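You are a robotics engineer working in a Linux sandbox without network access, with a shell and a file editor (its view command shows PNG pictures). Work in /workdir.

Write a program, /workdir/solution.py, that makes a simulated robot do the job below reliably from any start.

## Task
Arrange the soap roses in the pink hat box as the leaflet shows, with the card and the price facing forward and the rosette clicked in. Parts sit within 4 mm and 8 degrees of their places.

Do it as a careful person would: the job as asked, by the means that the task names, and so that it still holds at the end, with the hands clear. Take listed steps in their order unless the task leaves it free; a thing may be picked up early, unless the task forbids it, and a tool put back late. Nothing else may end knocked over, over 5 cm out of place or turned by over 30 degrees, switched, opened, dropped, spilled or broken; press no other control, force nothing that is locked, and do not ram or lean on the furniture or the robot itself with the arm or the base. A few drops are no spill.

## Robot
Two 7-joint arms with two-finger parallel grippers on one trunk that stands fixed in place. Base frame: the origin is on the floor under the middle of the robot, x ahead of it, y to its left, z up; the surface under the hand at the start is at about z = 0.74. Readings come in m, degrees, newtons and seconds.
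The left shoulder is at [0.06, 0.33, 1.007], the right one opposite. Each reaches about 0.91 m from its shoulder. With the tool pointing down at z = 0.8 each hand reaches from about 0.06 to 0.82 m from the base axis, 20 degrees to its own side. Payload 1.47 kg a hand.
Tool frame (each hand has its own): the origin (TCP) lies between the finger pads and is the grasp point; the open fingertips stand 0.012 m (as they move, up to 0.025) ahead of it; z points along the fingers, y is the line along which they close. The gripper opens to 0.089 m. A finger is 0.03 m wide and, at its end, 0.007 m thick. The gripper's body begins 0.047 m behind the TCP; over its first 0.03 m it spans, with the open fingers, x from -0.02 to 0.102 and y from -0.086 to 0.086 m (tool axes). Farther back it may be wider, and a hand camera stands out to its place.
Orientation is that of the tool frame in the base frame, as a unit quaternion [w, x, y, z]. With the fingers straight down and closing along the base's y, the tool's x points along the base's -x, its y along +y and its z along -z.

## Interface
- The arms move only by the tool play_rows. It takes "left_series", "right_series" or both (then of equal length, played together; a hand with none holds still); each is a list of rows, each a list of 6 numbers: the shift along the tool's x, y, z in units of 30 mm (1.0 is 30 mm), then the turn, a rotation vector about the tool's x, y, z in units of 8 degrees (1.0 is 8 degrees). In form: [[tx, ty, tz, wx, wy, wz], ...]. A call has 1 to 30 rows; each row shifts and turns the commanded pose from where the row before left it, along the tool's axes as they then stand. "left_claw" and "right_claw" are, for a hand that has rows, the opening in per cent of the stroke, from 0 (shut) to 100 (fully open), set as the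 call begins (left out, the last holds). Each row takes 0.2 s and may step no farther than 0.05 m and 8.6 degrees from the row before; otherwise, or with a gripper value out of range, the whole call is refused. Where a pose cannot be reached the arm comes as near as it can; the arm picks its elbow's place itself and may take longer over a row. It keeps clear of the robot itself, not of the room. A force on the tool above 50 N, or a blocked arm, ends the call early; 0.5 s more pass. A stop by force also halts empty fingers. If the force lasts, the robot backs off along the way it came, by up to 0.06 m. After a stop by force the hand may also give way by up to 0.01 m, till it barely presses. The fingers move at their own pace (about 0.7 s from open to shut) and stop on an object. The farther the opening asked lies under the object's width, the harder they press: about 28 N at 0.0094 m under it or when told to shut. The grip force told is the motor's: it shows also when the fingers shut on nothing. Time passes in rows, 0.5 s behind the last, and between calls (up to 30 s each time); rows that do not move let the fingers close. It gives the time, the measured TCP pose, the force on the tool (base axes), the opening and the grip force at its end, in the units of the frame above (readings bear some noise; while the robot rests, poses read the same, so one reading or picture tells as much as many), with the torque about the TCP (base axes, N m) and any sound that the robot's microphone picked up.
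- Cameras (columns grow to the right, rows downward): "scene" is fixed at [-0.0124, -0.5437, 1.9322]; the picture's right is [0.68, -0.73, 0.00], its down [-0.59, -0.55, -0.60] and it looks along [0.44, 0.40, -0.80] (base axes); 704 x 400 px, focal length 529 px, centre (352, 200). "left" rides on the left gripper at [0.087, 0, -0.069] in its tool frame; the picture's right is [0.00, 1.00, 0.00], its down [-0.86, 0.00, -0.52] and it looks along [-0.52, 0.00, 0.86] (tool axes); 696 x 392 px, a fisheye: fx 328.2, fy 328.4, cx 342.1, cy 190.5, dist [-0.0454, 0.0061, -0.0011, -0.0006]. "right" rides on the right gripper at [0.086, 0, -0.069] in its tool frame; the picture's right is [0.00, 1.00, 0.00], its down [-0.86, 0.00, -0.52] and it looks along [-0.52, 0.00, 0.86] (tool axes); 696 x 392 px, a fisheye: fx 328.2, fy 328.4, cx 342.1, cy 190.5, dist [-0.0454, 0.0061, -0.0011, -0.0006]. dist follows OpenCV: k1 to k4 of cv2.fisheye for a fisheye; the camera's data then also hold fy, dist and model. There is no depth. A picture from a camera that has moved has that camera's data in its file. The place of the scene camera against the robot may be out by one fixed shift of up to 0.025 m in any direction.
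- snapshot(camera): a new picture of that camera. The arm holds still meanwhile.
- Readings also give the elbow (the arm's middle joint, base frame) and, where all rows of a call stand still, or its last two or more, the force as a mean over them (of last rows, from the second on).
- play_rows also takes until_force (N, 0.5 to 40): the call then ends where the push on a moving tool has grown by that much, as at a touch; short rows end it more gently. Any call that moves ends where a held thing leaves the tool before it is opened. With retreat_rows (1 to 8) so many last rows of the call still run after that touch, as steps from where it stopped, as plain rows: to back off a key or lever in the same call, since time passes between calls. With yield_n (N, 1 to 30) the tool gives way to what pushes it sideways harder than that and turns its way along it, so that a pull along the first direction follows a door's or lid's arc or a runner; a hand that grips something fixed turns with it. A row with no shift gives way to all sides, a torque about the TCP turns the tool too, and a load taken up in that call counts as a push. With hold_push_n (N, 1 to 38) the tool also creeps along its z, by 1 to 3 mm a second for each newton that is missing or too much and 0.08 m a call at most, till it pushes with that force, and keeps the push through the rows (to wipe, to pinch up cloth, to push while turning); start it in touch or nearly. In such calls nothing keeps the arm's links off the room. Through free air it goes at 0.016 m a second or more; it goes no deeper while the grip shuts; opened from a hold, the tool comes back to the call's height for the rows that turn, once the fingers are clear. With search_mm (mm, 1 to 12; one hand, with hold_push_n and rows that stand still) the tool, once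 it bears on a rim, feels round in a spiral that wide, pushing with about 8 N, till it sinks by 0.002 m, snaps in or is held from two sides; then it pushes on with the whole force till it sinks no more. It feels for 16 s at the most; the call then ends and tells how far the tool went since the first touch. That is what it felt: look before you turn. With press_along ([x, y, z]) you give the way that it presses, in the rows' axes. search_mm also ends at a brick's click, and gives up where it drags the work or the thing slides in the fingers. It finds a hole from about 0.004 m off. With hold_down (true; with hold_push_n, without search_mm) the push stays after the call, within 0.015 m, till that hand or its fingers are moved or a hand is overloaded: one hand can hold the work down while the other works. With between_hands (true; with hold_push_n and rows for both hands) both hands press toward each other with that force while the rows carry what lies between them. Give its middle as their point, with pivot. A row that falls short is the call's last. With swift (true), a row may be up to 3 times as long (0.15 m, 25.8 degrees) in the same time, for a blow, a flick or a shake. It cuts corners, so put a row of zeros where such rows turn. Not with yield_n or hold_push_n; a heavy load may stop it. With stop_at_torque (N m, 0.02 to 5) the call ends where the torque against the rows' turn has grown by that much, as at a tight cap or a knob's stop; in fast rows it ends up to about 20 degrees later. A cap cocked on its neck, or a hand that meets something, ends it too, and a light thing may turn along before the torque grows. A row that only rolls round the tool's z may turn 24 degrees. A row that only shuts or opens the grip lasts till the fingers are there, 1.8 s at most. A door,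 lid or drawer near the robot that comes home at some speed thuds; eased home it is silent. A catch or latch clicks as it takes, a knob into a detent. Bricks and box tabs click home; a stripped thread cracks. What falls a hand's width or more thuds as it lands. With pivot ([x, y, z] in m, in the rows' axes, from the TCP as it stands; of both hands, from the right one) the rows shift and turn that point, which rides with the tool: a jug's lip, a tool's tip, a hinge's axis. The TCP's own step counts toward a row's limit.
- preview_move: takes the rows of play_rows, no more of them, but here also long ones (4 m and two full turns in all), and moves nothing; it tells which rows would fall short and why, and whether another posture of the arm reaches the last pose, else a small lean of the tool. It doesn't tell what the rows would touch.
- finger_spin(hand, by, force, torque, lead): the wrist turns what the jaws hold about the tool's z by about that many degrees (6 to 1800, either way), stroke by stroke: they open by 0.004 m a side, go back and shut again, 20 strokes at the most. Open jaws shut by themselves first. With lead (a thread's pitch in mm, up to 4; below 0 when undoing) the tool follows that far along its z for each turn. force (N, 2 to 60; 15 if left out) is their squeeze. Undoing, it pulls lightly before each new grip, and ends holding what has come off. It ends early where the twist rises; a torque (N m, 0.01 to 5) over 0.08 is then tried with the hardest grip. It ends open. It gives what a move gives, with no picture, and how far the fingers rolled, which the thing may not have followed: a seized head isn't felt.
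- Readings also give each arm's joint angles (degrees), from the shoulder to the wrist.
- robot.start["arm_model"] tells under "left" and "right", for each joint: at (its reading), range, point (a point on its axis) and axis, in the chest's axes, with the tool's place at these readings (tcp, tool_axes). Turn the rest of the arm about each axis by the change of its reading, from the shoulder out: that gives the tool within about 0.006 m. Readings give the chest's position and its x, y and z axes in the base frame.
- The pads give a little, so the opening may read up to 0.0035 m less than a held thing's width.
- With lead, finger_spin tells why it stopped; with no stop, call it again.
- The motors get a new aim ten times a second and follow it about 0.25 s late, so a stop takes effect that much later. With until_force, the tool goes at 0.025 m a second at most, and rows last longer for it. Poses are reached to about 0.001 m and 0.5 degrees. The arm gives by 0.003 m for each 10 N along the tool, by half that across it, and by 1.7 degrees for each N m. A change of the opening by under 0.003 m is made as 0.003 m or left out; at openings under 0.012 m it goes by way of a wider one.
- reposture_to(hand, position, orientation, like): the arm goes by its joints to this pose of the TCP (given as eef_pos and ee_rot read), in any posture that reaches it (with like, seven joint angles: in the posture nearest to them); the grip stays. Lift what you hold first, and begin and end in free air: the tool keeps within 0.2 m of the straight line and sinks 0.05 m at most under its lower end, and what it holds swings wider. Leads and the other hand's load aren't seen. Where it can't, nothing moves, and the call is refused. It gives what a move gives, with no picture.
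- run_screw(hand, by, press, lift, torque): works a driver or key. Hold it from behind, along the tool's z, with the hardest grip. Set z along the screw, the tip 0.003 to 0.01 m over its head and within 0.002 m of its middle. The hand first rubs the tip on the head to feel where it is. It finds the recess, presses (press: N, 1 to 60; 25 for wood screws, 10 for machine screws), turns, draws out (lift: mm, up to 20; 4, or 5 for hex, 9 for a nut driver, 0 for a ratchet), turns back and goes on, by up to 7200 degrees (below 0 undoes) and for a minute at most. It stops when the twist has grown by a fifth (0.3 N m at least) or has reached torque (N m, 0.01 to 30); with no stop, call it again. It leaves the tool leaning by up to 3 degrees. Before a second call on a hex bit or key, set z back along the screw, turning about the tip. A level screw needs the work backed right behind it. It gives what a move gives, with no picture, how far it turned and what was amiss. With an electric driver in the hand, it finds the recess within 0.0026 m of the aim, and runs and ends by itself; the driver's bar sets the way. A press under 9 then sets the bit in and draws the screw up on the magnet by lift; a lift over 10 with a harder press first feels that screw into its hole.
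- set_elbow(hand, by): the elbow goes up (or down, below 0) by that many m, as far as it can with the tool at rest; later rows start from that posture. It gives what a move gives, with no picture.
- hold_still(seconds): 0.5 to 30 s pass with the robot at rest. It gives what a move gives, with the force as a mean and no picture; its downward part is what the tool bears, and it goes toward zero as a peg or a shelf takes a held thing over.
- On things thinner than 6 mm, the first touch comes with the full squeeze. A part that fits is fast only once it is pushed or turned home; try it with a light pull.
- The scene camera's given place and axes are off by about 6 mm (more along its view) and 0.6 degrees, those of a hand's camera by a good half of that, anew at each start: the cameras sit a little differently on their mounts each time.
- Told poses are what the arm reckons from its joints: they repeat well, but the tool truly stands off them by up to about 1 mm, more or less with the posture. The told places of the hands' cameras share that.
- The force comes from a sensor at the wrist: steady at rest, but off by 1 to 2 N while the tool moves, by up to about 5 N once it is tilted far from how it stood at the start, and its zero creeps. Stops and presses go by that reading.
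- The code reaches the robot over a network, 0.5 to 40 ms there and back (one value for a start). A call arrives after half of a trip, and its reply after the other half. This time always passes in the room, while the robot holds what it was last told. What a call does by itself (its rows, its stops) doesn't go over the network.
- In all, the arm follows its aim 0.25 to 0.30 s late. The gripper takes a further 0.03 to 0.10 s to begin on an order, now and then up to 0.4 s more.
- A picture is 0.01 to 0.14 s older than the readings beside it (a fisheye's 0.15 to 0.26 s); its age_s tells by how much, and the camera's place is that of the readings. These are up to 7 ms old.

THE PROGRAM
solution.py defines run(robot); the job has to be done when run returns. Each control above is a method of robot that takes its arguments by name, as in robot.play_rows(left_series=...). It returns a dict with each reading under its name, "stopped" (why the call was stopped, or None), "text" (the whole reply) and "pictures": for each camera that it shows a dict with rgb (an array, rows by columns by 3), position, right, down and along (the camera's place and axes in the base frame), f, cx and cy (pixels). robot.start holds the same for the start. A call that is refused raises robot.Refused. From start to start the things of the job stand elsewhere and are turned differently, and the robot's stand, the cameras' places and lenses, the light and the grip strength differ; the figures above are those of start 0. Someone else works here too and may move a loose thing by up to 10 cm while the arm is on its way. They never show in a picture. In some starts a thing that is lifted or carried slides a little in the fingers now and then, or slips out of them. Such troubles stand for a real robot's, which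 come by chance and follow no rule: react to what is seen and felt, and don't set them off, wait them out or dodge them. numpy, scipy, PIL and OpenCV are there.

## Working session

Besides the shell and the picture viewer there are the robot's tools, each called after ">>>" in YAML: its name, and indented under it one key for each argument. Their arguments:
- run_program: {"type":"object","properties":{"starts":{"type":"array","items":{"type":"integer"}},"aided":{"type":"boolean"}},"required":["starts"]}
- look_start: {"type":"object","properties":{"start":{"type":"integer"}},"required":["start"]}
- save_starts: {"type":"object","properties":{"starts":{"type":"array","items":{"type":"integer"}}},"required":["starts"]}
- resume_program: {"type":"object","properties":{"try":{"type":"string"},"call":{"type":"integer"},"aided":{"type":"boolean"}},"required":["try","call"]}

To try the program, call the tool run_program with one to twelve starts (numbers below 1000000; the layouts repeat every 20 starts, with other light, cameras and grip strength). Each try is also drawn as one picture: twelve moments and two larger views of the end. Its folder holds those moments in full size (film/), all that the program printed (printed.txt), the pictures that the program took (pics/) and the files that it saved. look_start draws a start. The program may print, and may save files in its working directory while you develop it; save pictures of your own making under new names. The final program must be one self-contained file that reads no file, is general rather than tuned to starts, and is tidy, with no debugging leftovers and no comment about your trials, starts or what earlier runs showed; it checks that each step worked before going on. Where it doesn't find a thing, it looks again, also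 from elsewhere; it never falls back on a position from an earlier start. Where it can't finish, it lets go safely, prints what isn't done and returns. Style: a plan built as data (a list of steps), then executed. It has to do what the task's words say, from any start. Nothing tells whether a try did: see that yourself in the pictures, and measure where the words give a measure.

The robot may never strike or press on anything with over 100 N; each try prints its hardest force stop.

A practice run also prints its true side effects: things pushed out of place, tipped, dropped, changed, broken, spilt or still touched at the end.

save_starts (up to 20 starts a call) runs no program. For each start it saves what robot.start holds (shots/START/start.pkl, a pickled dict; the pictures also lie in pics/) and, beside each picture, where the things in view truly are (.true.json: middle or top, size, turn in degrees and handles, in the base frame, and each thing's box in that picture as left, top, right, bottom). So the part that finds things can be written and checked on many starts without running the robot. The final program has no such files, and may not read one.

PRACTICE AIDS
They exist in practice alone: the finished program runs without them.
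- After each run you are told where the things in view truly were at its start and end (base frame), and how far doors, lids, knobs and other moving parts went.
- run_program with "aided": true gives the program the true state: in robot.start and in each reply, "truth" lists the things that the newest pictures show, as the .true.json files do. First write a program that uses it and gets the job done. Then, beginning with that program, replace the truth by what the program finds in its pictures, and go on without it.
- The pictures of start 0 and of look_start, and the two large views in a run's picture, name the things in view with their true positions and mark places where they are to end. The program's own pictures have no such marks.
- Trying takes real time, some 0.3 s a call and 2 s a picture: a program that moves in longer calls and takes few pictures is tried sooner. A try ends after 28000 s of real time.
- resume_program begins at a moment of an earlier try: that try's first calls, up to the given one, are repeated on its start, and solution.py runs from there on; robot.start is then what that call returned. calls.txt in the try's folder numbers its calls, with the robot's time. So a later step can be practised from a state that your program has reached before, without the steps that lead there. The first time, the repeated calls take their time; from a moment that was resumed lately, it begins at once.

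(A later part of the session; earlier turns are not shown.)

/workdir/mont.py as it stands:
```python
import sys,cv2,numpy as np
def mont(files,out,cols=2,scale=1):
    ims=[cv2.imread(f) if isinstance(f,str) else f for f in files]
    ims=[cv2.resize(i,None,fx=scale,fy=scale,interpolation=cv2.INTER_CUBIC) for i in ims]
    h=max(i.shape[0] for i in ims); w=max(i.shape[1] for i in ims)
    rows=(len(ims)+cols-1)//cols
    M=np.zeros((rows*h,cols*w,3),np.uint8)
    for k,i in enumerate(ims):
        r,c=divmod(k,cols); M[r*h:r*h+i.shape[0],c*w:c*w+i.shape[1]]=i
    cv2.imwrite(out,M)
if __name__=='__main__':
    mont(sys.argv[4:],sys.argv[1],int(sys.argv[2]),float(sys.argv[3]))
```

```bash
cd /workdir && ls -la . src dev runs 2>/dev/null | head -120 && cat src/10_geo.py src/15_const.py
```

```text
.:
total 84
drwxr-xr-x  9 agent agent 4096 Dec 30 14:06 .
drwxr-xr-x 22 root  root  4096 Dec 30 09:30 ..
-rw-r--r--  1 agent agent 2742 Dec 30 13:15 ba.py
-rw-r--r--  1 agent agent 9893 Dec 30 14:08 cal.pkl
drwxr-xr-x  2 agent agent 4096 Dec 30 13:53 dev
-rw-r--r--  1 agent agent 1669 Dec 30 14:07 dv.py
-rw-r--r--  1 agent agent  584 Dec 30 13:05 mont.py
drwxr-xr-x  2 agent agent 4096 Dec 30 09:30 pics
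drwxr-xr-x 32 agent agent 4096 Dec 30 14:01 runs
drwxr-xr-x 22 agent agent 4096 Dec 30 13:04 shots
-rw-r--r--  1 agent agent 8061 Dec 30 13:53 solution.py
drwxr-xr-x  2 agent agent 4096 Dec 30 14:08 src
drwxr-xr-x  3 agent agent 4096 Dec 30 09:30 start0
-rw-r--r--  1 agent agent 2596 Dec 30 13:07 tools.py
drwxr-xr-x  2 agent agent 4096 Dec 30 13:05 v
-rw-r--r--  1 agent agent  236 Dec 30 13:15 x005.pkl

dev:
total 56
drwxr-xr-x 2 agent agent 4096 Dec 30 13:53 .
drwxr-xr-x 9 agent agent 4096 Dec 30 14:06 ..
-rw-r--r-- 1 agent agent 3965 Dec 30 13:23 base.py
-rw-r--r-- 1 agent agent  338 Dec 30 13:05 e1.py
-rw-r--r-- 1 agent agent  859 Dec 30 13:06 e2.py
-rw-r--r-- 1 agent agent  673 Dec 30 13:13 e3.py
-rw-r--r-- 1 agent agent 2086 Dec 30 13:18 e4.py
-rw-r--r-- 1 agent agent 1650 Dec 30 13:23 e5.py
-rw-r--r-- 1 agent agent 1673 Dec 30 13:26 e6.py
-rw-r--r-- 1 agent agent 1847 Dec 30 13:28 e7.py
-rw-r--r-- 1 agent agent 1654 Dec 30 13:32 e8.py
-rw-r--r-- 1 agent agent  819 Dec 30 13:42 e9.py
-rw-r--r-- 1 agent agent 2441 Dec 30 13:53 f1.py
-rw-r--r-- 1 agent agent 2957 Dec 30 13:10 kin.py

runs:
total 128
drwxr-xr-x 32 agent agent 4096 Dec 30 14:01 .
drwxr-xr-x  9 agent agent 4096 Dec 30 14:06 ..
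drwxr-xr-x  3 agent agent 4096 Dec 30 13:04 002_start1
drwxr-xr-x  4 agent agent 4096 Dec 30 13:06 003_start1
drwxr-xr-x  4 agent agent 4096 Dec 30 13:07 004_start1
drwxr-xr-x  4 agent agent 4096 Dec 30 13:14 005_start6
drwxr-xr-x  4 agent agent 4096 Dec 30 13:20 006_start6
drwxr-xr-x  4 agent agent 4096 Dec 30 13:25 007_start6
drwxr-xr-x  4 agent agent 4096 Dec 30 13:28 008_start6
drwxr-xr-x  4 agent agent 4096 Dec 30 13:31 009_start6
drwxr-xr-x  4 agent agent 4096 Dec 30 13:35 010_start6
drwxr-xr-x  4 agent agent 4096 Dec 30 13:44 011_start6
drwxr-xr-x  4 agent agent 4096 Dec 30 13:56 012_start20
drwxr-xr-x  4 agent agent 4096 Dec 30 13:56 012_start21
drwxr-xr-x  4 agent agent 4096 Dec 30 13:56 012_start22
drwxr-xr-x  4 agent agent 4096 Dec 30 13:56 012_start23
drwxr-xr-x  4 agent agent 4096 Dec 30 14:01 013_start24
drwxr-xr-x  4 agent agent 4096 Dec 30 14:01 013_start25
drwxr-xr-x  4 agent agent 4096 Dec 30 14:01 013_start26
drwxr-xr-x  4 agent agent 4096 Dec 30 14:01 013_start27
drwxr-xr-x  4 agent agent 4096 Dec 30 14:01 013_start28
drwxr-xr-x  4 agent agent 4096 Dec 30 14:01 013_start29
drwxr-xr-x  4 agent agent 4096 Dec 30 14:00 013_start30
drwxr-xr-x  4 agent agent 4096 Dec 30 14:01 013_start31
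drwxr-xr-x  4 agent agent 4096 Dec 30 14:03 014_start32
drwxr-xr-x  4 agent agent 4096 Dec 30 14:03 014_start33
drwxr-xr-x  4 agent agent 4096 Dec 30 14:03 014_start34
drwxr-xr-x  4 agent agent 4096 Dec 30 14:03 014_start35
drwxr-xr-x  4 agent agent 4096 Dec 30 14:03 014_start36
drwxr-xr-x  4 agent agent 4096 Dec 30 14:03 014_start37
drwxr-xr-x  4 agent agent 4096 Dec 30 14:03 014_start38
drwxr-xr-x  4 agent agent 4096 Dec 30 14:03 014_start39

src:
total 40
drwxr-xr-x 2 agent agent 4096 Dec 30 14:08 .
drwxr-xr-x 9 agent agent 4096 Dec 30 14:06 ..
-rw-r--r-- 1 agent agent 5620 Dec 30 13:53 10_geo.py
-rw-r--r-- 1 agent agent 1315 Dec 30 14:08 15_const.py
-rw-r--r-- 1 agent agent 5450 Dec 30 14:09 20_pic.py
-rw-r--r-- 1 agent agent 8061 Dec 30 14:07 30_find.py
-rw-r--r-- 1 agent agent 2924 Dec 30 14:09 32_roses.py
import itertools
from dataclasses import dataclass, field
from functools import cached_property

import cv2
import numpy as np
from scipy import ndimage
from scipy.optimize import least_squares, minimize
from scipy.spatial.transform import Rotation

X, Y, Z = np.eye(3)


# ---------------------------------------------------------------- geometry

def norm(v):
    return np.linalg.norm(v, axis=-1)


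def unit(v):
    v = np.asarray(v, float)
    return v / (norm(v)[..., None] + 1e-12)


def heading(degrees):
    a = np.radians(degrees)
    return np.stack([np.cos(a), np.sin(a), np.zeros_like(a)], -1)


def azimuth(v):
    return np.degrees(np.arctan2(v[..., 1], v[..., 0]))


def wrap(degrees, period=360):
    return (degrees + period / 2) % period - period / 2


def angle(a, b):
    return np.degrees(np.arccos(np.clip((unit(a) * unit(b)).sum(-1), -1, 1)))


def turn(axis, degrees):
    return Rotation.from_rotvec(unit(axis) * np.radians(degrees)).as_matrix()


def axes(z, x):
    """The rotation with this z axis whose x axis is nearest to the given one."""
    z = unit(z)
    x = unit(x - z * (z @ x))
    return np.column_stack([x, np.cross(z, x), z])


def frame(p=(0, 0, 0), R=np.eye(3)):
    T = np.eye(4)
    T[:3, :3], T[:3, 3] = R, p
    return T


def inverse(T):
    return frame(-T[:3, :3].T @ T[:3, 3], T[:3, :3].T)


def carry(T, points):
    """Points given in the frame T (or in each of many frames), in the outer frame."""
    points = np.asarray(points, float)
    if T.ndim == 2:
        return points @ T[:3, :3].T + T[:3, 3]
    return points @ np.swapaxes(T[:, :3, :3], 1, 2) + T[:, None, :3, 3]


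def shifted(T, by):
    return frame(T[:3, 3] + by, T[:3, :3])


def nudged(T, x):
    """T shifted by x[:3] and turned by the rotation vector x[3:], both in its own axes."""
    return T @ frame(x[:3], Rotation.from_rotvec(x[3:6]).as_matrix())


def ring(radius, count, z=0.0, first=0.0):
    return radius * heading(first + np.arange(count) * 360 / count) + z * Z


def grid(*ranges):
    return np.array(list(itertools.product(*ranges)), float)


class Kinematics:
    """Forward and inverse kinematics of one arm, for many poses at once."""

    def __init__(self, model, chest):
        self.at = np.radians(model['at'])
        self.low, self.high = np.radians(model['range']).T + np.radians([[8], [-8]])
        self.low[3] = np.radians(24)
        self.points = np.array(model['point']) + chest
        self.axes = unit(model['axis'])
        self.cross = np.array([np.cross(np.eye(3), a) for a in self.axes])
        tool_axes = Rotation.from_matrix(np.array(model['tool_axes']).T).as_matrix()
        self.tool = frame(np.array(model['tcp']) + chest, tool_axes)
        self.shoulder = self.points[0]

    def forward(self, q):
        """The tool's poses, the joints' axes and a point on each of them."""
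        n = len(q)
        T = np.tile(np.eye(4), (n, 1, 1))
        R, t = T[:, :3, :3], T[:, :3, 3]
        directions, points = np.empty((n, 7, 3)), np.empty((n, 7, 3))
        for j, K in enumerate(self.cross):
            directions[:, j], points[:, j] = R @ self.axes[j], R @ self.points[j] + t
            a = (q[:, j] - self.at[j])[:, None, None]
            R = R @ (np.eye(3) + np.sin(a) * K + (1 - np.cos(a)) * (K @ K))
            t = points[:, j] - R @ self.points[j]
        T[:, :3, :3], T[:, :3, 3] = R, t
        return T @ self.tool, directions, points

    def follow(self, poses, q, swing=None, steps=20):
        """Joint angles for the poses, reached from q, and which of them are reached."""
        for step in range(steps):
            T, directions, points = self.forward(q)
            spin = Rotation.from_matrix(poses[:, :3, :3] @ np.swapaxes(T[:, :3, :3], 1, 2))
            error = np.c_[poses[:, :3, 3] - T[:, :3, 3], 0.25 * spin.as_rotvec()]
            J = np.concatenate([np.cross(directions, T[:, None, :3, 3] - points), 0.25 * directions], 2)
            pull = np.zeros_like(q)
            if swing is not None and step < steps - 10:
                pull[:, 2] = 0.5 * (swing - q[:, 2])
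            ease = np.where((q <= self.low) | (q >= self.high), 0.05, 1.0) * [1, 1, 0.5, 1, 1, 1, 1]
            Jw = J * ease[:, :, None]
            rest = error - np.einsum('nji,nj->ni', J, pull)
            move = Jw @ np.linalg.solve(np.swapaxes(J, 1, 2) @ Jw + 2e-5 * np.eye(6), rest[:, :, None])
            move = move[:, :, 0] + pull
            move /= np.maximum(1, np.abs(move).max(1, keepdims=True) / 0.4)
            q = np.clip(q + move, self.low, self.high)
        return q, norm(error) < 0.001

    def solve(self, poses):
        """Joint angles for the poses, with the elbow as high as may be, and which are reached."""
        poses = np.asarray(poses).reshape(-1, 4, 4)
        best, done = np.zeros((len(poses), 7)), np.zeros(len(poses), bool)
        wrist = poses[:, :3, 3] - 0.25 * poses[:, :3, 2] - self.shoulder
        for swing in np.radians([0, 35, -35]):
            todo = np.flatnonzero(~done & (norm(wrist) < 0.76))
            if not len(todo):
                break
            q = np.tile(np.radians([0.0, 10, 0, 95, 0, 85, 0]), (len(todo), 1))
            q[:, 0] = -np.sign(self.shoulder[1]) * np.radians(azimuth(wrist[todo]))
            T, directions, _ = self.forward(q)
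            E = np.swapaxes(T[:, :3, :3], 1, 2) @ poses[todo, :3, :3]
            twist = np.arctan2(E[:, 1, 0] - E[:, 0, 1], E[:, 0, 0] + E[:, 1, 1])
            q[:, 6] = twist * np.sign((directions[:, 6] * T[:, :3, 2]).sum(1))
            best[todo], done[todo] = self.follow(poses[todo], q, swing, 32)
        return best, done
# ---------------------------------------------------------------- the things' measures (m)

TABLE = 0.74

# The box's frame: origin in the middle of the foam's top, x to the box's front, z up.
FOAM = TABLE + 0.070
BOX_RADIUS, RIM = 0.0985, 0.012
OUTER_HOLES = ring(0.0775, 10)
KEY_TOP = 0.010
SOCKET = np.array([0.1048, -0.0397, 0.006])
POCKET = np.array([0.1000, 0.0467, 0.006])

# The riser's frame: origin in the middle of its top, x to one of its holes.
RISER_RADIUS, RISER_HEIGHT, TUBE = 0.0515, 0.028, 0.030
INNER_HOLES = ring(0.036, 5)

STROKE = 0.089
CAMERA = frame([0.0865, 0, -0.069], axes([-0.517, 0, 0.856], Y))


def reach(width):
    """How far the fingertips stand ahead of the TCP at this opening."""
    return np.sqrt(0.055 ** 2 - (width / 2 - 0.009) ** 2) - 0.030


def finger_blocks(width):
    """Both fingers as blocks in the tool frame, each given by its ranges in x, y and z."""
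    pad, tip = width / 2, reach(width)
    one = [[(-0.016, 0.016), (pad, pad + 0.007), (tip - 0.012, tip)],
           [(-0.016, 0.016), (pad, pad + 0.013), (tip - 0.043, tip - 0.012)],
           [(-0.011, 0.011), (pad, pad + 0.027), (tip - 0.058, tip - 0.040)],
           [(-0.009, 0.009), (0.01, max(pad + 0.045, 0.07)), (-0.062, tip - 0.055)]]
    return one + [[x, (-y[1], -y[0]), z] for x, y, z in one]
```

```bash
cd /workdir && cat src/20_pic.py src/30_find.py
```

```text
# ---------------------------------------------------------------- pictures

def ramp(x, low, high):
    """0 at low, 1 at high, straight in between."""
    return np.clip((x - low) / (high - low), 0, 1)


def band(x, low, high, soft):
    return ramp(x, low - soft, low + soft) * ramp(x, high + soft, high - soft)


# Each takes a pixel's brightness, red and blue (logarithms, the wood's being 0) and gives 0 to 1.
COLOURS = {
    'wood': lambda l, r, b: band(r + 0.5 * b, -0.045, 0.15, 0.02) * band(b, -0.3, 0.15, 0.02) * ramp(l, -1.7, -1.4),
    'green': lambda l, r, b: ramp(-r - 0.5 * np.maximum(b, 0), 0.12, 0.42) * ramp(b, 0.3, 0.2),
    'stem': lambda l, r, b: ramp(-r, 0.12, 0.42) * ramp(-b, 0.01, 0.11),
    'foam': lambda l, r, b: ramp(-r, 0.3, 0.45) * band(b, -0.1, 0.2, 0.04),
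    'cream': lambda l, r, b: band(r, -0.33, -0.06, 0.03) * ramp(0.6 * b - r - 0.08 * l, 0.12, 0.2) * band(b, -0.06, 0.4, 0.04),
    'pink': lambda l, r, b: ramp(b, 0.2, 0.45) * ramp(r, 0.1, 0.3) * ramp(r - b, 0.45, 0.2),
    'red': lambda l, r, b: ramp(r, 0.35, 0.7) * ramp(r - b, 0.2, 0.45) * ramp(b, 0.0, 0.15),
    'box': lambda l, r, b: band(r, -0.07, 0.3, 0.05) * band(b, 0.2, 0.48, 0.05),
}


class Camera:
    """What is learnt about a hand's camera: how it sits on its mount and how it shows the wood."""

    def __init__(self):
        self.error, self.offset = np.zeros(6), np.eye(4)
        self.wood = None


class Picture:
    """A fisheye picture with its place, and maps of how well each pixel fits the job's colours."""

    def __init__(self, data, camera, opening):
        self.rgb, self.camera, self.opening = data['rgb'], camera, opening
        self.maps = {}
        told = np.column_stack([data['right'], data['down'], data['along']])
        self.told = frame(data['position'], Rotation.from_matrix(told).as_matrix())
        self.focal, self.centre = np.array([data['f'], data['fy']]), np.array([data['cx'], data['cy']])
        self.lens = np.r_[data['dist'][::-1], 1]
        self.size = np.array(self.rgb.shape[1::-1])

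    @property
    def pose(self):
        return self.told @ self.camera.offset

    @property
    def eye(self):
        return self.pose[:3, 3]

    def project(self, points, pose=None):
        pose = self.pose if pose is None else pose
        v = (points - pose[:3, 3]) @ pose[:3, :3]
        r = np.hypot(v[..., 0], v[..., 1]) + 1e-12
        theta = np.minimum(np.arctan2(r, v[..., 2]), 1.6)
        return v[..., :2] * (theta * np.polyval(self.lens, theta ** 2) / r)[..., None] * self.focal + self.centre

    def rays(self, pixels):
        xy = (np.asarray(pixels, float) - self.centre) / self.focal
        r = theta = norm(xy) + 1e-12
        for _ in range(6):
            theta = r / np.polyval(self.lens, np.minimum(theta, 1.6) ** 2)
        v = np.concatenate([xy * (np.sin(theta) / r)[..., None], np.cos(theta)[..., None]], -1)
        return v @ self.pose[:3, :3].T

    def on_level(self, pixels, z):
        rays = self.rays(pixels)
        return self.eye + rays * ((z - self.eye[2]) / np.minimum(rays[..., 2], -1e-3))[..., None]

    def read(self, image, points):
        """The image's values where the points show; 0 outside of it."""
        pixels = self.project(points).astype(np.float32).reshape(-1, 2)
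        count = len(pixels)
        if not count:
            return np.zeros(points.shape[:-1] + image.shape[2:])
        pixels = np.resize(pixels, (-(-count // 500), 500, 2))
        values = cv2.remap(image, pixels, None, cv2.INTER_LINEAR)
        return values.reshape(-1, *image.shape[2:])[:count].reshape(*points.shape[:-1], *image.shape[2:])

    @cached_property
    def raw_tones(self):
        """Per pixel the logarithms of brightness, red over green and blue over green."""
        r, g, b = np.log(cv2.GaussianBlur(self.rgb.astype(np.float32), (0, 0), 0.8) + 6).transpose(2, 0, 1)
        return np.dstack([np.maximum(np.maximum(r, g), b), r - g, b - g])

    @cached_property
    def tones(self):
        return self.raw_tones - self.camera.wood

    @cached_property
    def seen(self):
        """1 where the pixel shows the room, 0 at the own fingers and the picture's edges."""
        seen = np.zeros(self.rgb.shape[:2], np.float32)
        cv2.circle(seen, tuple(self.centre.astype(int).tolist()), 325, 1.0, -1)
        seen[:3], seen[-32:] = 0, 0
        for block in finger_blocks(self.opening):
            corners = self.project(grid(*block), CAMERA @ self.camera.offset)
            cv2.fillConvexPoly(seen, cv2.convexHull(corners.astype(np.int32)), 0.0)
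        return cv2.erode(seen, np.ones((11, 11)))

    @cached_property
    def bare(self):
        """1 where nothing but wood shows."""
        return cv2.GaussianBlur(self.map('wood'), (0, 0), 1.2)

    def map(self, colour):
        if colour not in self.maps:
            self.maps[colour] = (COLOURS[colour](*self.tones.transpose(2, 0, 1)) * self.seen).astype(np.float32)
        return self.maps[colour]


def learn_wood(camera, pictures):
    """Takes the commonest colour on the table as the camera's reference."""
    table = grid(np.arange(0.25, 0.75, 0.01), np.arange(-0.45, 0.55, 0.01), [TABLE])
    tones = np.concatenate([p.read(p.raw_tones, table) for p in pictures])
    tones = tones[tones[:, 0] > np.log(60)]
    wood = np.median(tones, 0)
    for _ in range(4):
        wood = np.median(tones[norm(tones[:, 1:] - wood[1:]) < 0.12], 0)
    camera.wood = wood.astype(np.float32)
# ---------------------------------------------------------------- finding things

def level_grid(centre, half, step):
    offsets = np.arange(-round(half / step), round(half / step) + 1) * step
    return centre + offsets[:, None, None] * X + offsets[None, :, None] * Y


def table_grid(z, step):
    x, y = np.arange(0.17, 0.95, step), np.arange(-0.62, 0.62, step)
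    return x[:, None, None] * X + y[None, :, None] * Y + z * Z


def disc(radius, hollow=-1.0):
    """A round mask; its measures are in cells."""
    n = int(np.ceil(radius))
    r = np.hypot(*np.mgrid[-n:n + 1, -n:n + 1])
    return ((r <= radius) & (r > hollow)).astype(np.uint8)


def spread(image, mask):
    return cv2.filter2D(image.astype(np.float32), -1, mask / mask.sum())


def peaks(score, least, apart):
    """The cells where the score is highest within so many cells, best first."""
    cells = np.argwhere((score >= cv2.dilate(score, disc(apart))) & (score > least))
    kept = []
    for cell in sorted(cells.tolist(), key=lambda c: -score[c[0], c[1]]):
        if all(np.hypot(cell[0] - k[0], cell[1] - k[1]) > apart for k in kept):
            kept.append(tuple(cell))
    return kept


def vote(pictures, colour, points):
    """How well the points have this colour in the pictures that show them, near and steep views first."""
    total, weights = 0.0, 1e-3
    for picture in pictures:
        sight = picture.eye - points
        weight = (np.maximum(sight[..., 2], 0) * 0.3 / (sight ** 2).sum(-1)) ** 2
        total = total + weight * picture.read(picture.map(colour), points)
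        weights = weights + weight * picture.read(picture.seen, points)
    return total / weights


def find_holes(picture, centre, half):
    """The pixels of the middles of the holes in the foam on the level of centre."""
    step = 0.0005
    points = level_grid(centre, half, step)
    light = picture.read(picture.tones, points)[..., 0].copy()
    green = picture.read(picture.map('green'), points)
    around = cv2.morphologyEx(light, cv2.MORPH_CLOSE, disc(0.007 / step))
    around = np.minimum(around, spread(light * green, disc(16, 12)) / (spread(green, disc(16, 12)) + 1e-3) + 0.08)
    count, labels, stats, middles = cv2.connectedComponentsWithStats((light < around - 0.24).astype(np.uint8))
    rim = spread(green, disc(0.0062 / step, 0.0045 / step))
    found = []
    for (_, _, w, h, area), (j, i) in zip(stats[1:], middles[1:]):
        if 130 < area < 360 and area > 0.62 * w * h and max(w, h) < 1.35 * min(w, h) and rim[round(i), round(j)] > 0.8:
            found.append(points[0, 0] + step * (i * X + j * Y))
    return picture.project(np.reshape(found, (-1, 3)))


def pair_holes(picture, pixels, holes, within):
    """Which of the holes show at which of the pixels."""
    if not len(pixels):
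        return np.zeros(0, int), pixels
    gaps = norm(picture.on_level(pixels, holes[:, 2].mean())[None] - holes[:, None])
    near = gaps.min(1) < within
    return np.flatnonzero(near), pixels[gaps.argmin(1)[near]]


def ring_of_holes(spots, holes, pose, within):
    """The level pose near the given one that lays most of the holes on the spots, turned as little as may be."""
    radius, pitch = norm(holes[0]), 360 / len(holes)
    best, most = None, 0
    for a, b in itertools.permutations(spots[:24], 2):
        half = norm(b - a) / 2
        if 0.25 * radius < half < 0.97 * radius:
            centre = (a + b) / 2 + np.cross(Z, unit(b - a)) * np.sqrt(radius ** 2 - half ** 2)
            swing = wrap(azimuth(a - centre) - azimuth(pose[:3, 0]), pitch)
            trial = frame(centre, turn(Z, azimuth(pose[:3, 0]) + swing))
            hits = ramp(norm(carry(trial, holes)[:, None] - spots[None]).min(1), 0.006, 0.002).sum()
            if hits > most and norm(centre - pose[:3, 3]) < within:
                best, most = trial, hits
    return best, most


def fit_holes(sightings, holes, pose, slack):
    """Refines a pose by the holes' pixels in each picture; slack tells how far it may give in each way."""
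    pairs = []
    for within in (0.008, 0.003):
        pairs = [(p, *pair_holes(p, pixels, carry(pose, holes), within)) for p, pixels in sightings]

        def misfit(x):
            placed = carry(nudged(pose, x * slack), holes)
            return np.concatenate([(p.project(placed[k]) - pixels).ravel() for p, k, pixels in pairs] + [0.4 * x])

        pose = nudged(pose, least_squares(misfit, np.zeros(6), loss='soft_l1').x * slack)
    return pose, sum(len(k) for _, k, _ in pairs)


def fit_ring(pictures, holes, pose, slack, within=0.03):
    """The pose of a ring of holes near the given pose and the number of sightings that bear it out."""
    sightings = [(p, find_holes(p, pose[:3, 3], norm(holes[0]) + within + 0.01)) for p in pictures]
    trials = [ring_of_holes(p.on_level(pixels, pose[2, 3]), holes, pose, within) for p, pixels in sightings]
    best, most = max(trials, key=lambda trial: trial[1])
    return fit_holes(sightings, holes, best, slack) if most > 2.5 else (pose, 0)


def nearest_views(pictures, point, count):
    shown = [p for p in pictures if p.read(p.seen, point + ring(0.02, 6)).mean() > 0.8]
    return sorted(shown, key=lambda p: norm(p.eye - point))[:count]


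def box_front(pictures, box):
    """Of the ten ways to lay the ring of holes, the one with the price's pocket and the socket in place."""
    pocket = POCKET + grid([-0.003, 0.003], [-0.01, 0, 0.01, 0.016], [0])
    scores, trials = [], [box @ frame(R=turn(Z, 36 * k)) for k in range(10)]
    for trial in trials:
        socket = carry(trial, SOCKET + np.r_[[0 * Z], ring(0.0065, 6)])
        dips = [np.median(light[1:]) - light[0] for p in pictures if p.read(p.seen, socket).min() > 0.9
                for light in [p.read(p.tones, socket)[:, 0]]]
        scores.append(vote(pictures, 'box', carry(trial, pocket)).mean() + np.mean(np.clip(dips or [0], 0, 0.7)))
    return trials[int(np.argmax(scores))]


def find_box(pictures):
    points = table_grid(FOAM, 0.006)
    foam = vote(pictures, 'foam', points)
    score = spread(foam, disc(15, 10)) - spread(foam, disc(22, 18))
    for cell in peaks(score, 0.2, 15)[:3]:
        views = nearest_views(pictures, points[cell], 4)
        if views:
            box, count = fit_ring(views, OUTER_HOLES, frame(points[cell]), [0.02, 0.02, 0.001, 0, 0, 0.3], 0.04)
            if count >= 6:
                return box_front(views, box)
    return None


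def find_riser(pictures, box):
    points = table_grid(TABLE + RISER_HEIGHT + 0.004, 0.004)
    foam = vote(pictures, 'foam', points)
    score = spread(foam, disc(12, 4)) - spread(foam, disc(18, 15))
    score[norm((points - box[:3, 3])[..., :2]) < BOX_RADIUS + 0.03] = 0
    for cell in peaks(score, 0.3, 12)[:3]:
        views = nearest_views(pictures, points[cell], 4)
        if views:
            riser, count = fit_ring(views, INNER_HOLES, frame(points[cell]), [0.02, 0.02, 0.01, 0.05, 0.05, 0.3])
            if count >= 4:
                return riser
    return None


def calibrate(camera, pictures, box):
    """Learns how a camera sits on its mount from the box's holes; gives the misfit that is left, in pixels."""
    sightings = [(p, find_holes(p, box[:3, 3], 0.1)) for p in pictures]
    slack = np.r_[0.02, 0.02, 0.001, 0, 0, 0.2, [0.004] * 3, [0.007] * 3]
    x = np.zeros(12)
    for within in (0.015, 0.004):
        holes = carry(nudged(box, x * slack), OUTER_HOLES)
        pairs = [(p, *pair_holes(p, pixels, holes, within)) for p, pixels in sightings]

        def misfit(x):
            placed, offset = carry(nudged(box, x * slack), OUTER_HOLES), nudged(np.eye(4), (x * slack)[6:])
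            return np.concatenate([(p.project(placed[k], p.told @ offset) - pixels).ravel()
                                   for p, k, pixels in pairs] + [x])

        x = least_squares(misfit, x, loss='soft_l1').x
        camera.offset = nudged(np.eye(4), (x * slack)[6:])
    camera.error=(x*slack)[6:]; camera.box=nudged(box,x*slack)
    return np.std(misfit(x)[:-12]) if sum(len(k) >= 5 for _, k, _ in pairs) >= 4 else np.inf
```

```bash
cd /workdir && cat src/32_roses.py dv.py dev/f1.py /tmp/c.py
```

```text
@dataclass(eq=False)
class Thing:
    kind: str
    pose: np.ndarray
    colour: str = ''
    score: float = 0.0
    tries: int = 0
    placed: bool = False

    @property
    def at(self):
        return self.pose[:3, 3]

    @property
    def upright(self):
        return self.pose[2, 2] < -0.8


def emptiness(pictures, points):
    """0 to 1: how surely some picture shows the bare table through the points."""
    best = np.zeros(points.shape[:-1], np.float32)
    for picture in pictures:
        sight = points - picture.eye
        behind = picture.eye + sight * ((TABLE - picture.eye[2]) / np.minimum(sight[..., 2:], -1e-3))
        on_table = (behind[..., 0] > 0.2) & (behind[..., 0] < 0.98) & (np.abs(behind[..., 1] + 0.1) < 0.69)
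        best = np.maximum(best, picture.read(picture.bare, points) * on_table)
    return best


def blobs(pictures, colour, points, step, radius):
    """The middles of round patches of this colour on a level grid, with their scores."""
    shade = vote(pictures, colour, points)
    score = spread(shade, disc(0.7 * radius / step)) - 0.8 * spread(shade, disc(1.6 * radius / step, 1.25 * radius / step))
    return [(points[cell], score[cell]) for cell in peaks(score, 0.3, 1.2 * radius / step)]


def stem_from(pictures, head):
    """The pose of the lying rose with this head that shows most stem, and how much."""
    trials = grid(np.arange(0, 360, 4.0), [-0.003, 0, 0.003], [0, 1, 2])
    along, kind = heading(trials[:, 0]), trials[:, 2].astype(int)
    across = np.cross(Z, along)
    along = unit(along - np.array([0, 0, 0.25])[kind, None] * Z)
    middle = head + 0.024 * along + trials[:, 1:2] * across + np.array([-0.003, 0.005, -0.003])[kind, None] * Z
    stem = middle[:, None] + np.r_[-0.004, -0.002, 0, 0.002:0.037:0.006][:, None] * along[:, None]
    shade = [vote(pictures, 'stem', stem + side * across[:, None]).mean(1) for side in (0, 0.008, -0.008)]
    score = shade[0] - np.maximum(shade[1], shade[2])
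    k = score.argmax()
    return frame(middle[k], axes(along[k], Z)), score[k]


def find_roses(pictures, points, step):
    """The roses that lie or stand within a level grid of points."""
    found = []
    for colour in ('red', 'pink', 'cream'):
        for head, score in blobs(pictures, colour, points * [1, 1, 0] + (TABLE + 0.022) * Z, step, 0.019):
            pose, stem = stem_from(pictures, head)
            found.append(Thing('rose', pose, colour, min(score, 1.3 * stem))); found[-1].dbg=(score,stem,0,0)
        for head, score in blobs(pictures, colour, points * [1, 1, 0] + (TABLE + 0.075) * Z, step, 0.019):
            inside, beside, under = [emptiness(pictures, head + ring(r, 12, z)).mean()
                                     for r, z in ((0.01, 0), (0.03, 0), (0.014, -0.036))]
            found.append(Thing('rose', frame(head - 0.026 * Z, axes(-Z, X)), colour, score)); found[-1].dbg=(score,inside,beside,under)
    return found
import pickle,glob,cv2,numpy as np,os
from mont import mont
np.set_printoptions(precision=4,suppress=True,linewidth=200)
def src(*names):
    return ''.join(open(f).read()+'\n\n' for f in sorted(glob.glob('/workdir/src/*.py')) if not names or os.path.basename(f)[:2] in names)
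def log(s):
    return pickle.load(open(sorted(glob.glob(f'/workdir/runs/*_start{s}/log.pkl'))[-1],'rb'))
def bgr(rgb): return np.ascontiguousarray(rgb[:,:,::-1])
def truth(L):
    T={}
    for t in L['start']['truth']+[t for v in L['views'] for t in v['truth']]:
        if not any(k[0]==t['name'] and np.linalg.norm(np.array(k[1])-t['centre'])<0.005 for k in T): T[(t['name'],tuple(t['centre']))]=t
    return list(T.values())
def pics(L,G,tags=('survey','cal')):
    cams={h:G['Camera']() for h in ('left','right')}
    P=[]
    for v in L['views']:
        if v['tag'] in tags:
            p=G['Picture'](v['pic'],cams[v['hand']],v['reading'][v['hand']+'_grip_width']); p.hand=v['hand']; p.tag=v['tag']; p.reading=v['reading']; P.append(p)
    for h in cams: G['learn_wood'](cams[h],[p for p in P if p.hand==h and p.tag=='survey'])
    return P,cams

COL=dict(wood=(40,60,80),stem=(0,255,0),foam=(0,110,0),cream=(255,255,255),pink=(255,0,255),red=(0,0,255),box=(200,150,200))
def classes(p):
    o=sum(p.map(k)[...,None]*np.array(c) for k,c in COL.items())+(1-p.seen)[...,None]*(bgr(p.rgb)*1.5+[60,0,0])
    return np.clip(o,0,255).astype(np.uint8)
def calibrated(s,G,tags=('survey','cal')):
    L=log(s); P,cams=pics(L,G,tags); e,box,ris=pickle.load(open('/workdir/cal.pkl','rb'))[s]
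    for h,c in cams.items(): c.error=e[h]; c.offset=G['nudged'](np.eye(4),e[h])
    return L,P,box,ris
import pickle
def quat(R):
    x,y,z,w=Rotation.from_matrix(R).as_quat(); return [float(w),float(x),float(y),float(z)]
CAM=frame([0.0865,0,-0.069],axes([-0.517,0,0.856],Y))
def run(robot):
    st=robot.start
    K={h:Kinematics(st['arm_model'][h],np.array(st['chest position'])) for h in ('left','right')}
    log={'start':{k:v for k,v in st.items()},'views':[]}
    def go(h,T):
        q,ok=K[h].solve([T])
        if not ok[0]: print('no ik',T[:3,3]); return False
        try: r=robot.reposture_to(hand=h,position=[float(x) for x in T[:3,3]],orientation=quat(T[:3,:3]),like=[float(x) for x in np.degrees(q[0])])
        except robot.Refused as e: print('refused',h,T[:3,3],e); return False
        if r['stopped']: print(r['stopped'])
        return True
    def view(h,T,tag):
        if go(h,T):
            a=robot.hold_still(seconds=0.5); r=robot.snapshot(camera=h)
            log['views'].append(dict(hand=h,tag=tag,reading={k:v for k,v in a.items() if k not in ('text','truth')},pic=r['pictures'][h],truth=r['truth'])); return r
    def cam(eye,along,right): return frame(eye,axes(along,right))@inverse(CAM)
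    park={h:frame([0.33,s*0.45,1.05],axes(-Z,X)) for h,s in (('left',1),('right',-1))}
    go('right',park['right'])
    for h,s in (('left',1),('right',-1)):
        for x,y in ((.40,.40),(.58,.46),(.77,.40),(.75,.13),(.57,.18),(.40,.12)):
            r=view(h,cam([x,s*y,1.09],-Z,-Y),'survey')
        t=[t for t in r['truth'] if 'box' in t['name']][0]; c=np.array(t['centre']); c[2]=0.81
        C=[]
        for az in range(0,360,30):
            for off in (0,20,35):
                for roll in range(0,360,30):
                    d=-Z*np.cos(np.radians(off))+heading(az)*np.sin(np.radians(off))
                    T=cam(c-0.23*d,d,heading(roll))
                    P=carry(T,[[0,0,0.02],[0.1,0,-0.08],[0,0.08,-0.03],[0,-0.08,-0.03],[0,0,-0.25]])
                    if P[:,0].max()<0.76 and P[:,2].min()>0.89 and T[2,2]<-0.6: C.append(T)
        C=np.array(C); q,ok=K[h].solve(C); ok&=np.abs(q[:,6])<np.radians(140); C,q=C[ok],q[ok]
        pick=[int(np.argmin(q[:,6]))]
        while len(pick)<5:
            D=np.min([norm((C[:,:3,:3]-C[i,:3,:3]).reshape(-1,9)) for i in pick],0); pick.append(int(D.argmax()))
        for i in sorted(pick,key=lambda i:q[i,6]): view(h,C[i],'cal')
        go(h,park[h])
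    print('t',log['views'][-1]['reading']['t'],len(log['views']))
    pickle.dump(log,open('log.pkl','wb'))
from dv import *
import time
exec(src())
def heights(pictures):
    points=table_grid(TABLE,0.005)
    top=np.full(points.shape[:2],TABLE); solid=np.ones(top.shape,bool)
    for z in TABLE+np.r_[0.008:0.12:0.008,0.12:0.3:0.02]:
        solid[solid]=emptiness(pictures,points[solid]+(z-TABLE)*Z)<0.7
        top[solid]=z+0.004
    return top
ims=[]
for s in (22,27,29,31,32,35):
    L,P,box,ris=calibrated(s,globals(),('survey',)); t0=time.time(); H=heights(P); print(time.time()-t0)
    im=cv2.applyColorMap(np.clip((H-TABLE)/.25*255,0,255).astype(np.uint8),cv2.COLORMAP_TURBO); ims.append(im[::-1,::-1])
mont(ims,'v/a.png',2,3)
# leaflet lean
A,B=P[3],P[9]
for lean in range(5,40,3):
    best=[]
    for x0 in np.arange(.75,.79,.002):
        g=grid(np.arange(0.02,.14,.002),np.arange(-.1,.1,.002)); pts=np.c_[x0+g[:,0]*np.sin(np.radians(lean)),g[:,1],.74+g[:,0]*np.cos(np.radians(lean))]
        best.append((np.corrcoef(A.read(A.tones,pts)[:,0],B.read(B.tones,pts)[:,0])[0,1].round(2),x0.round(3)))
    print(lean,max(best))
```

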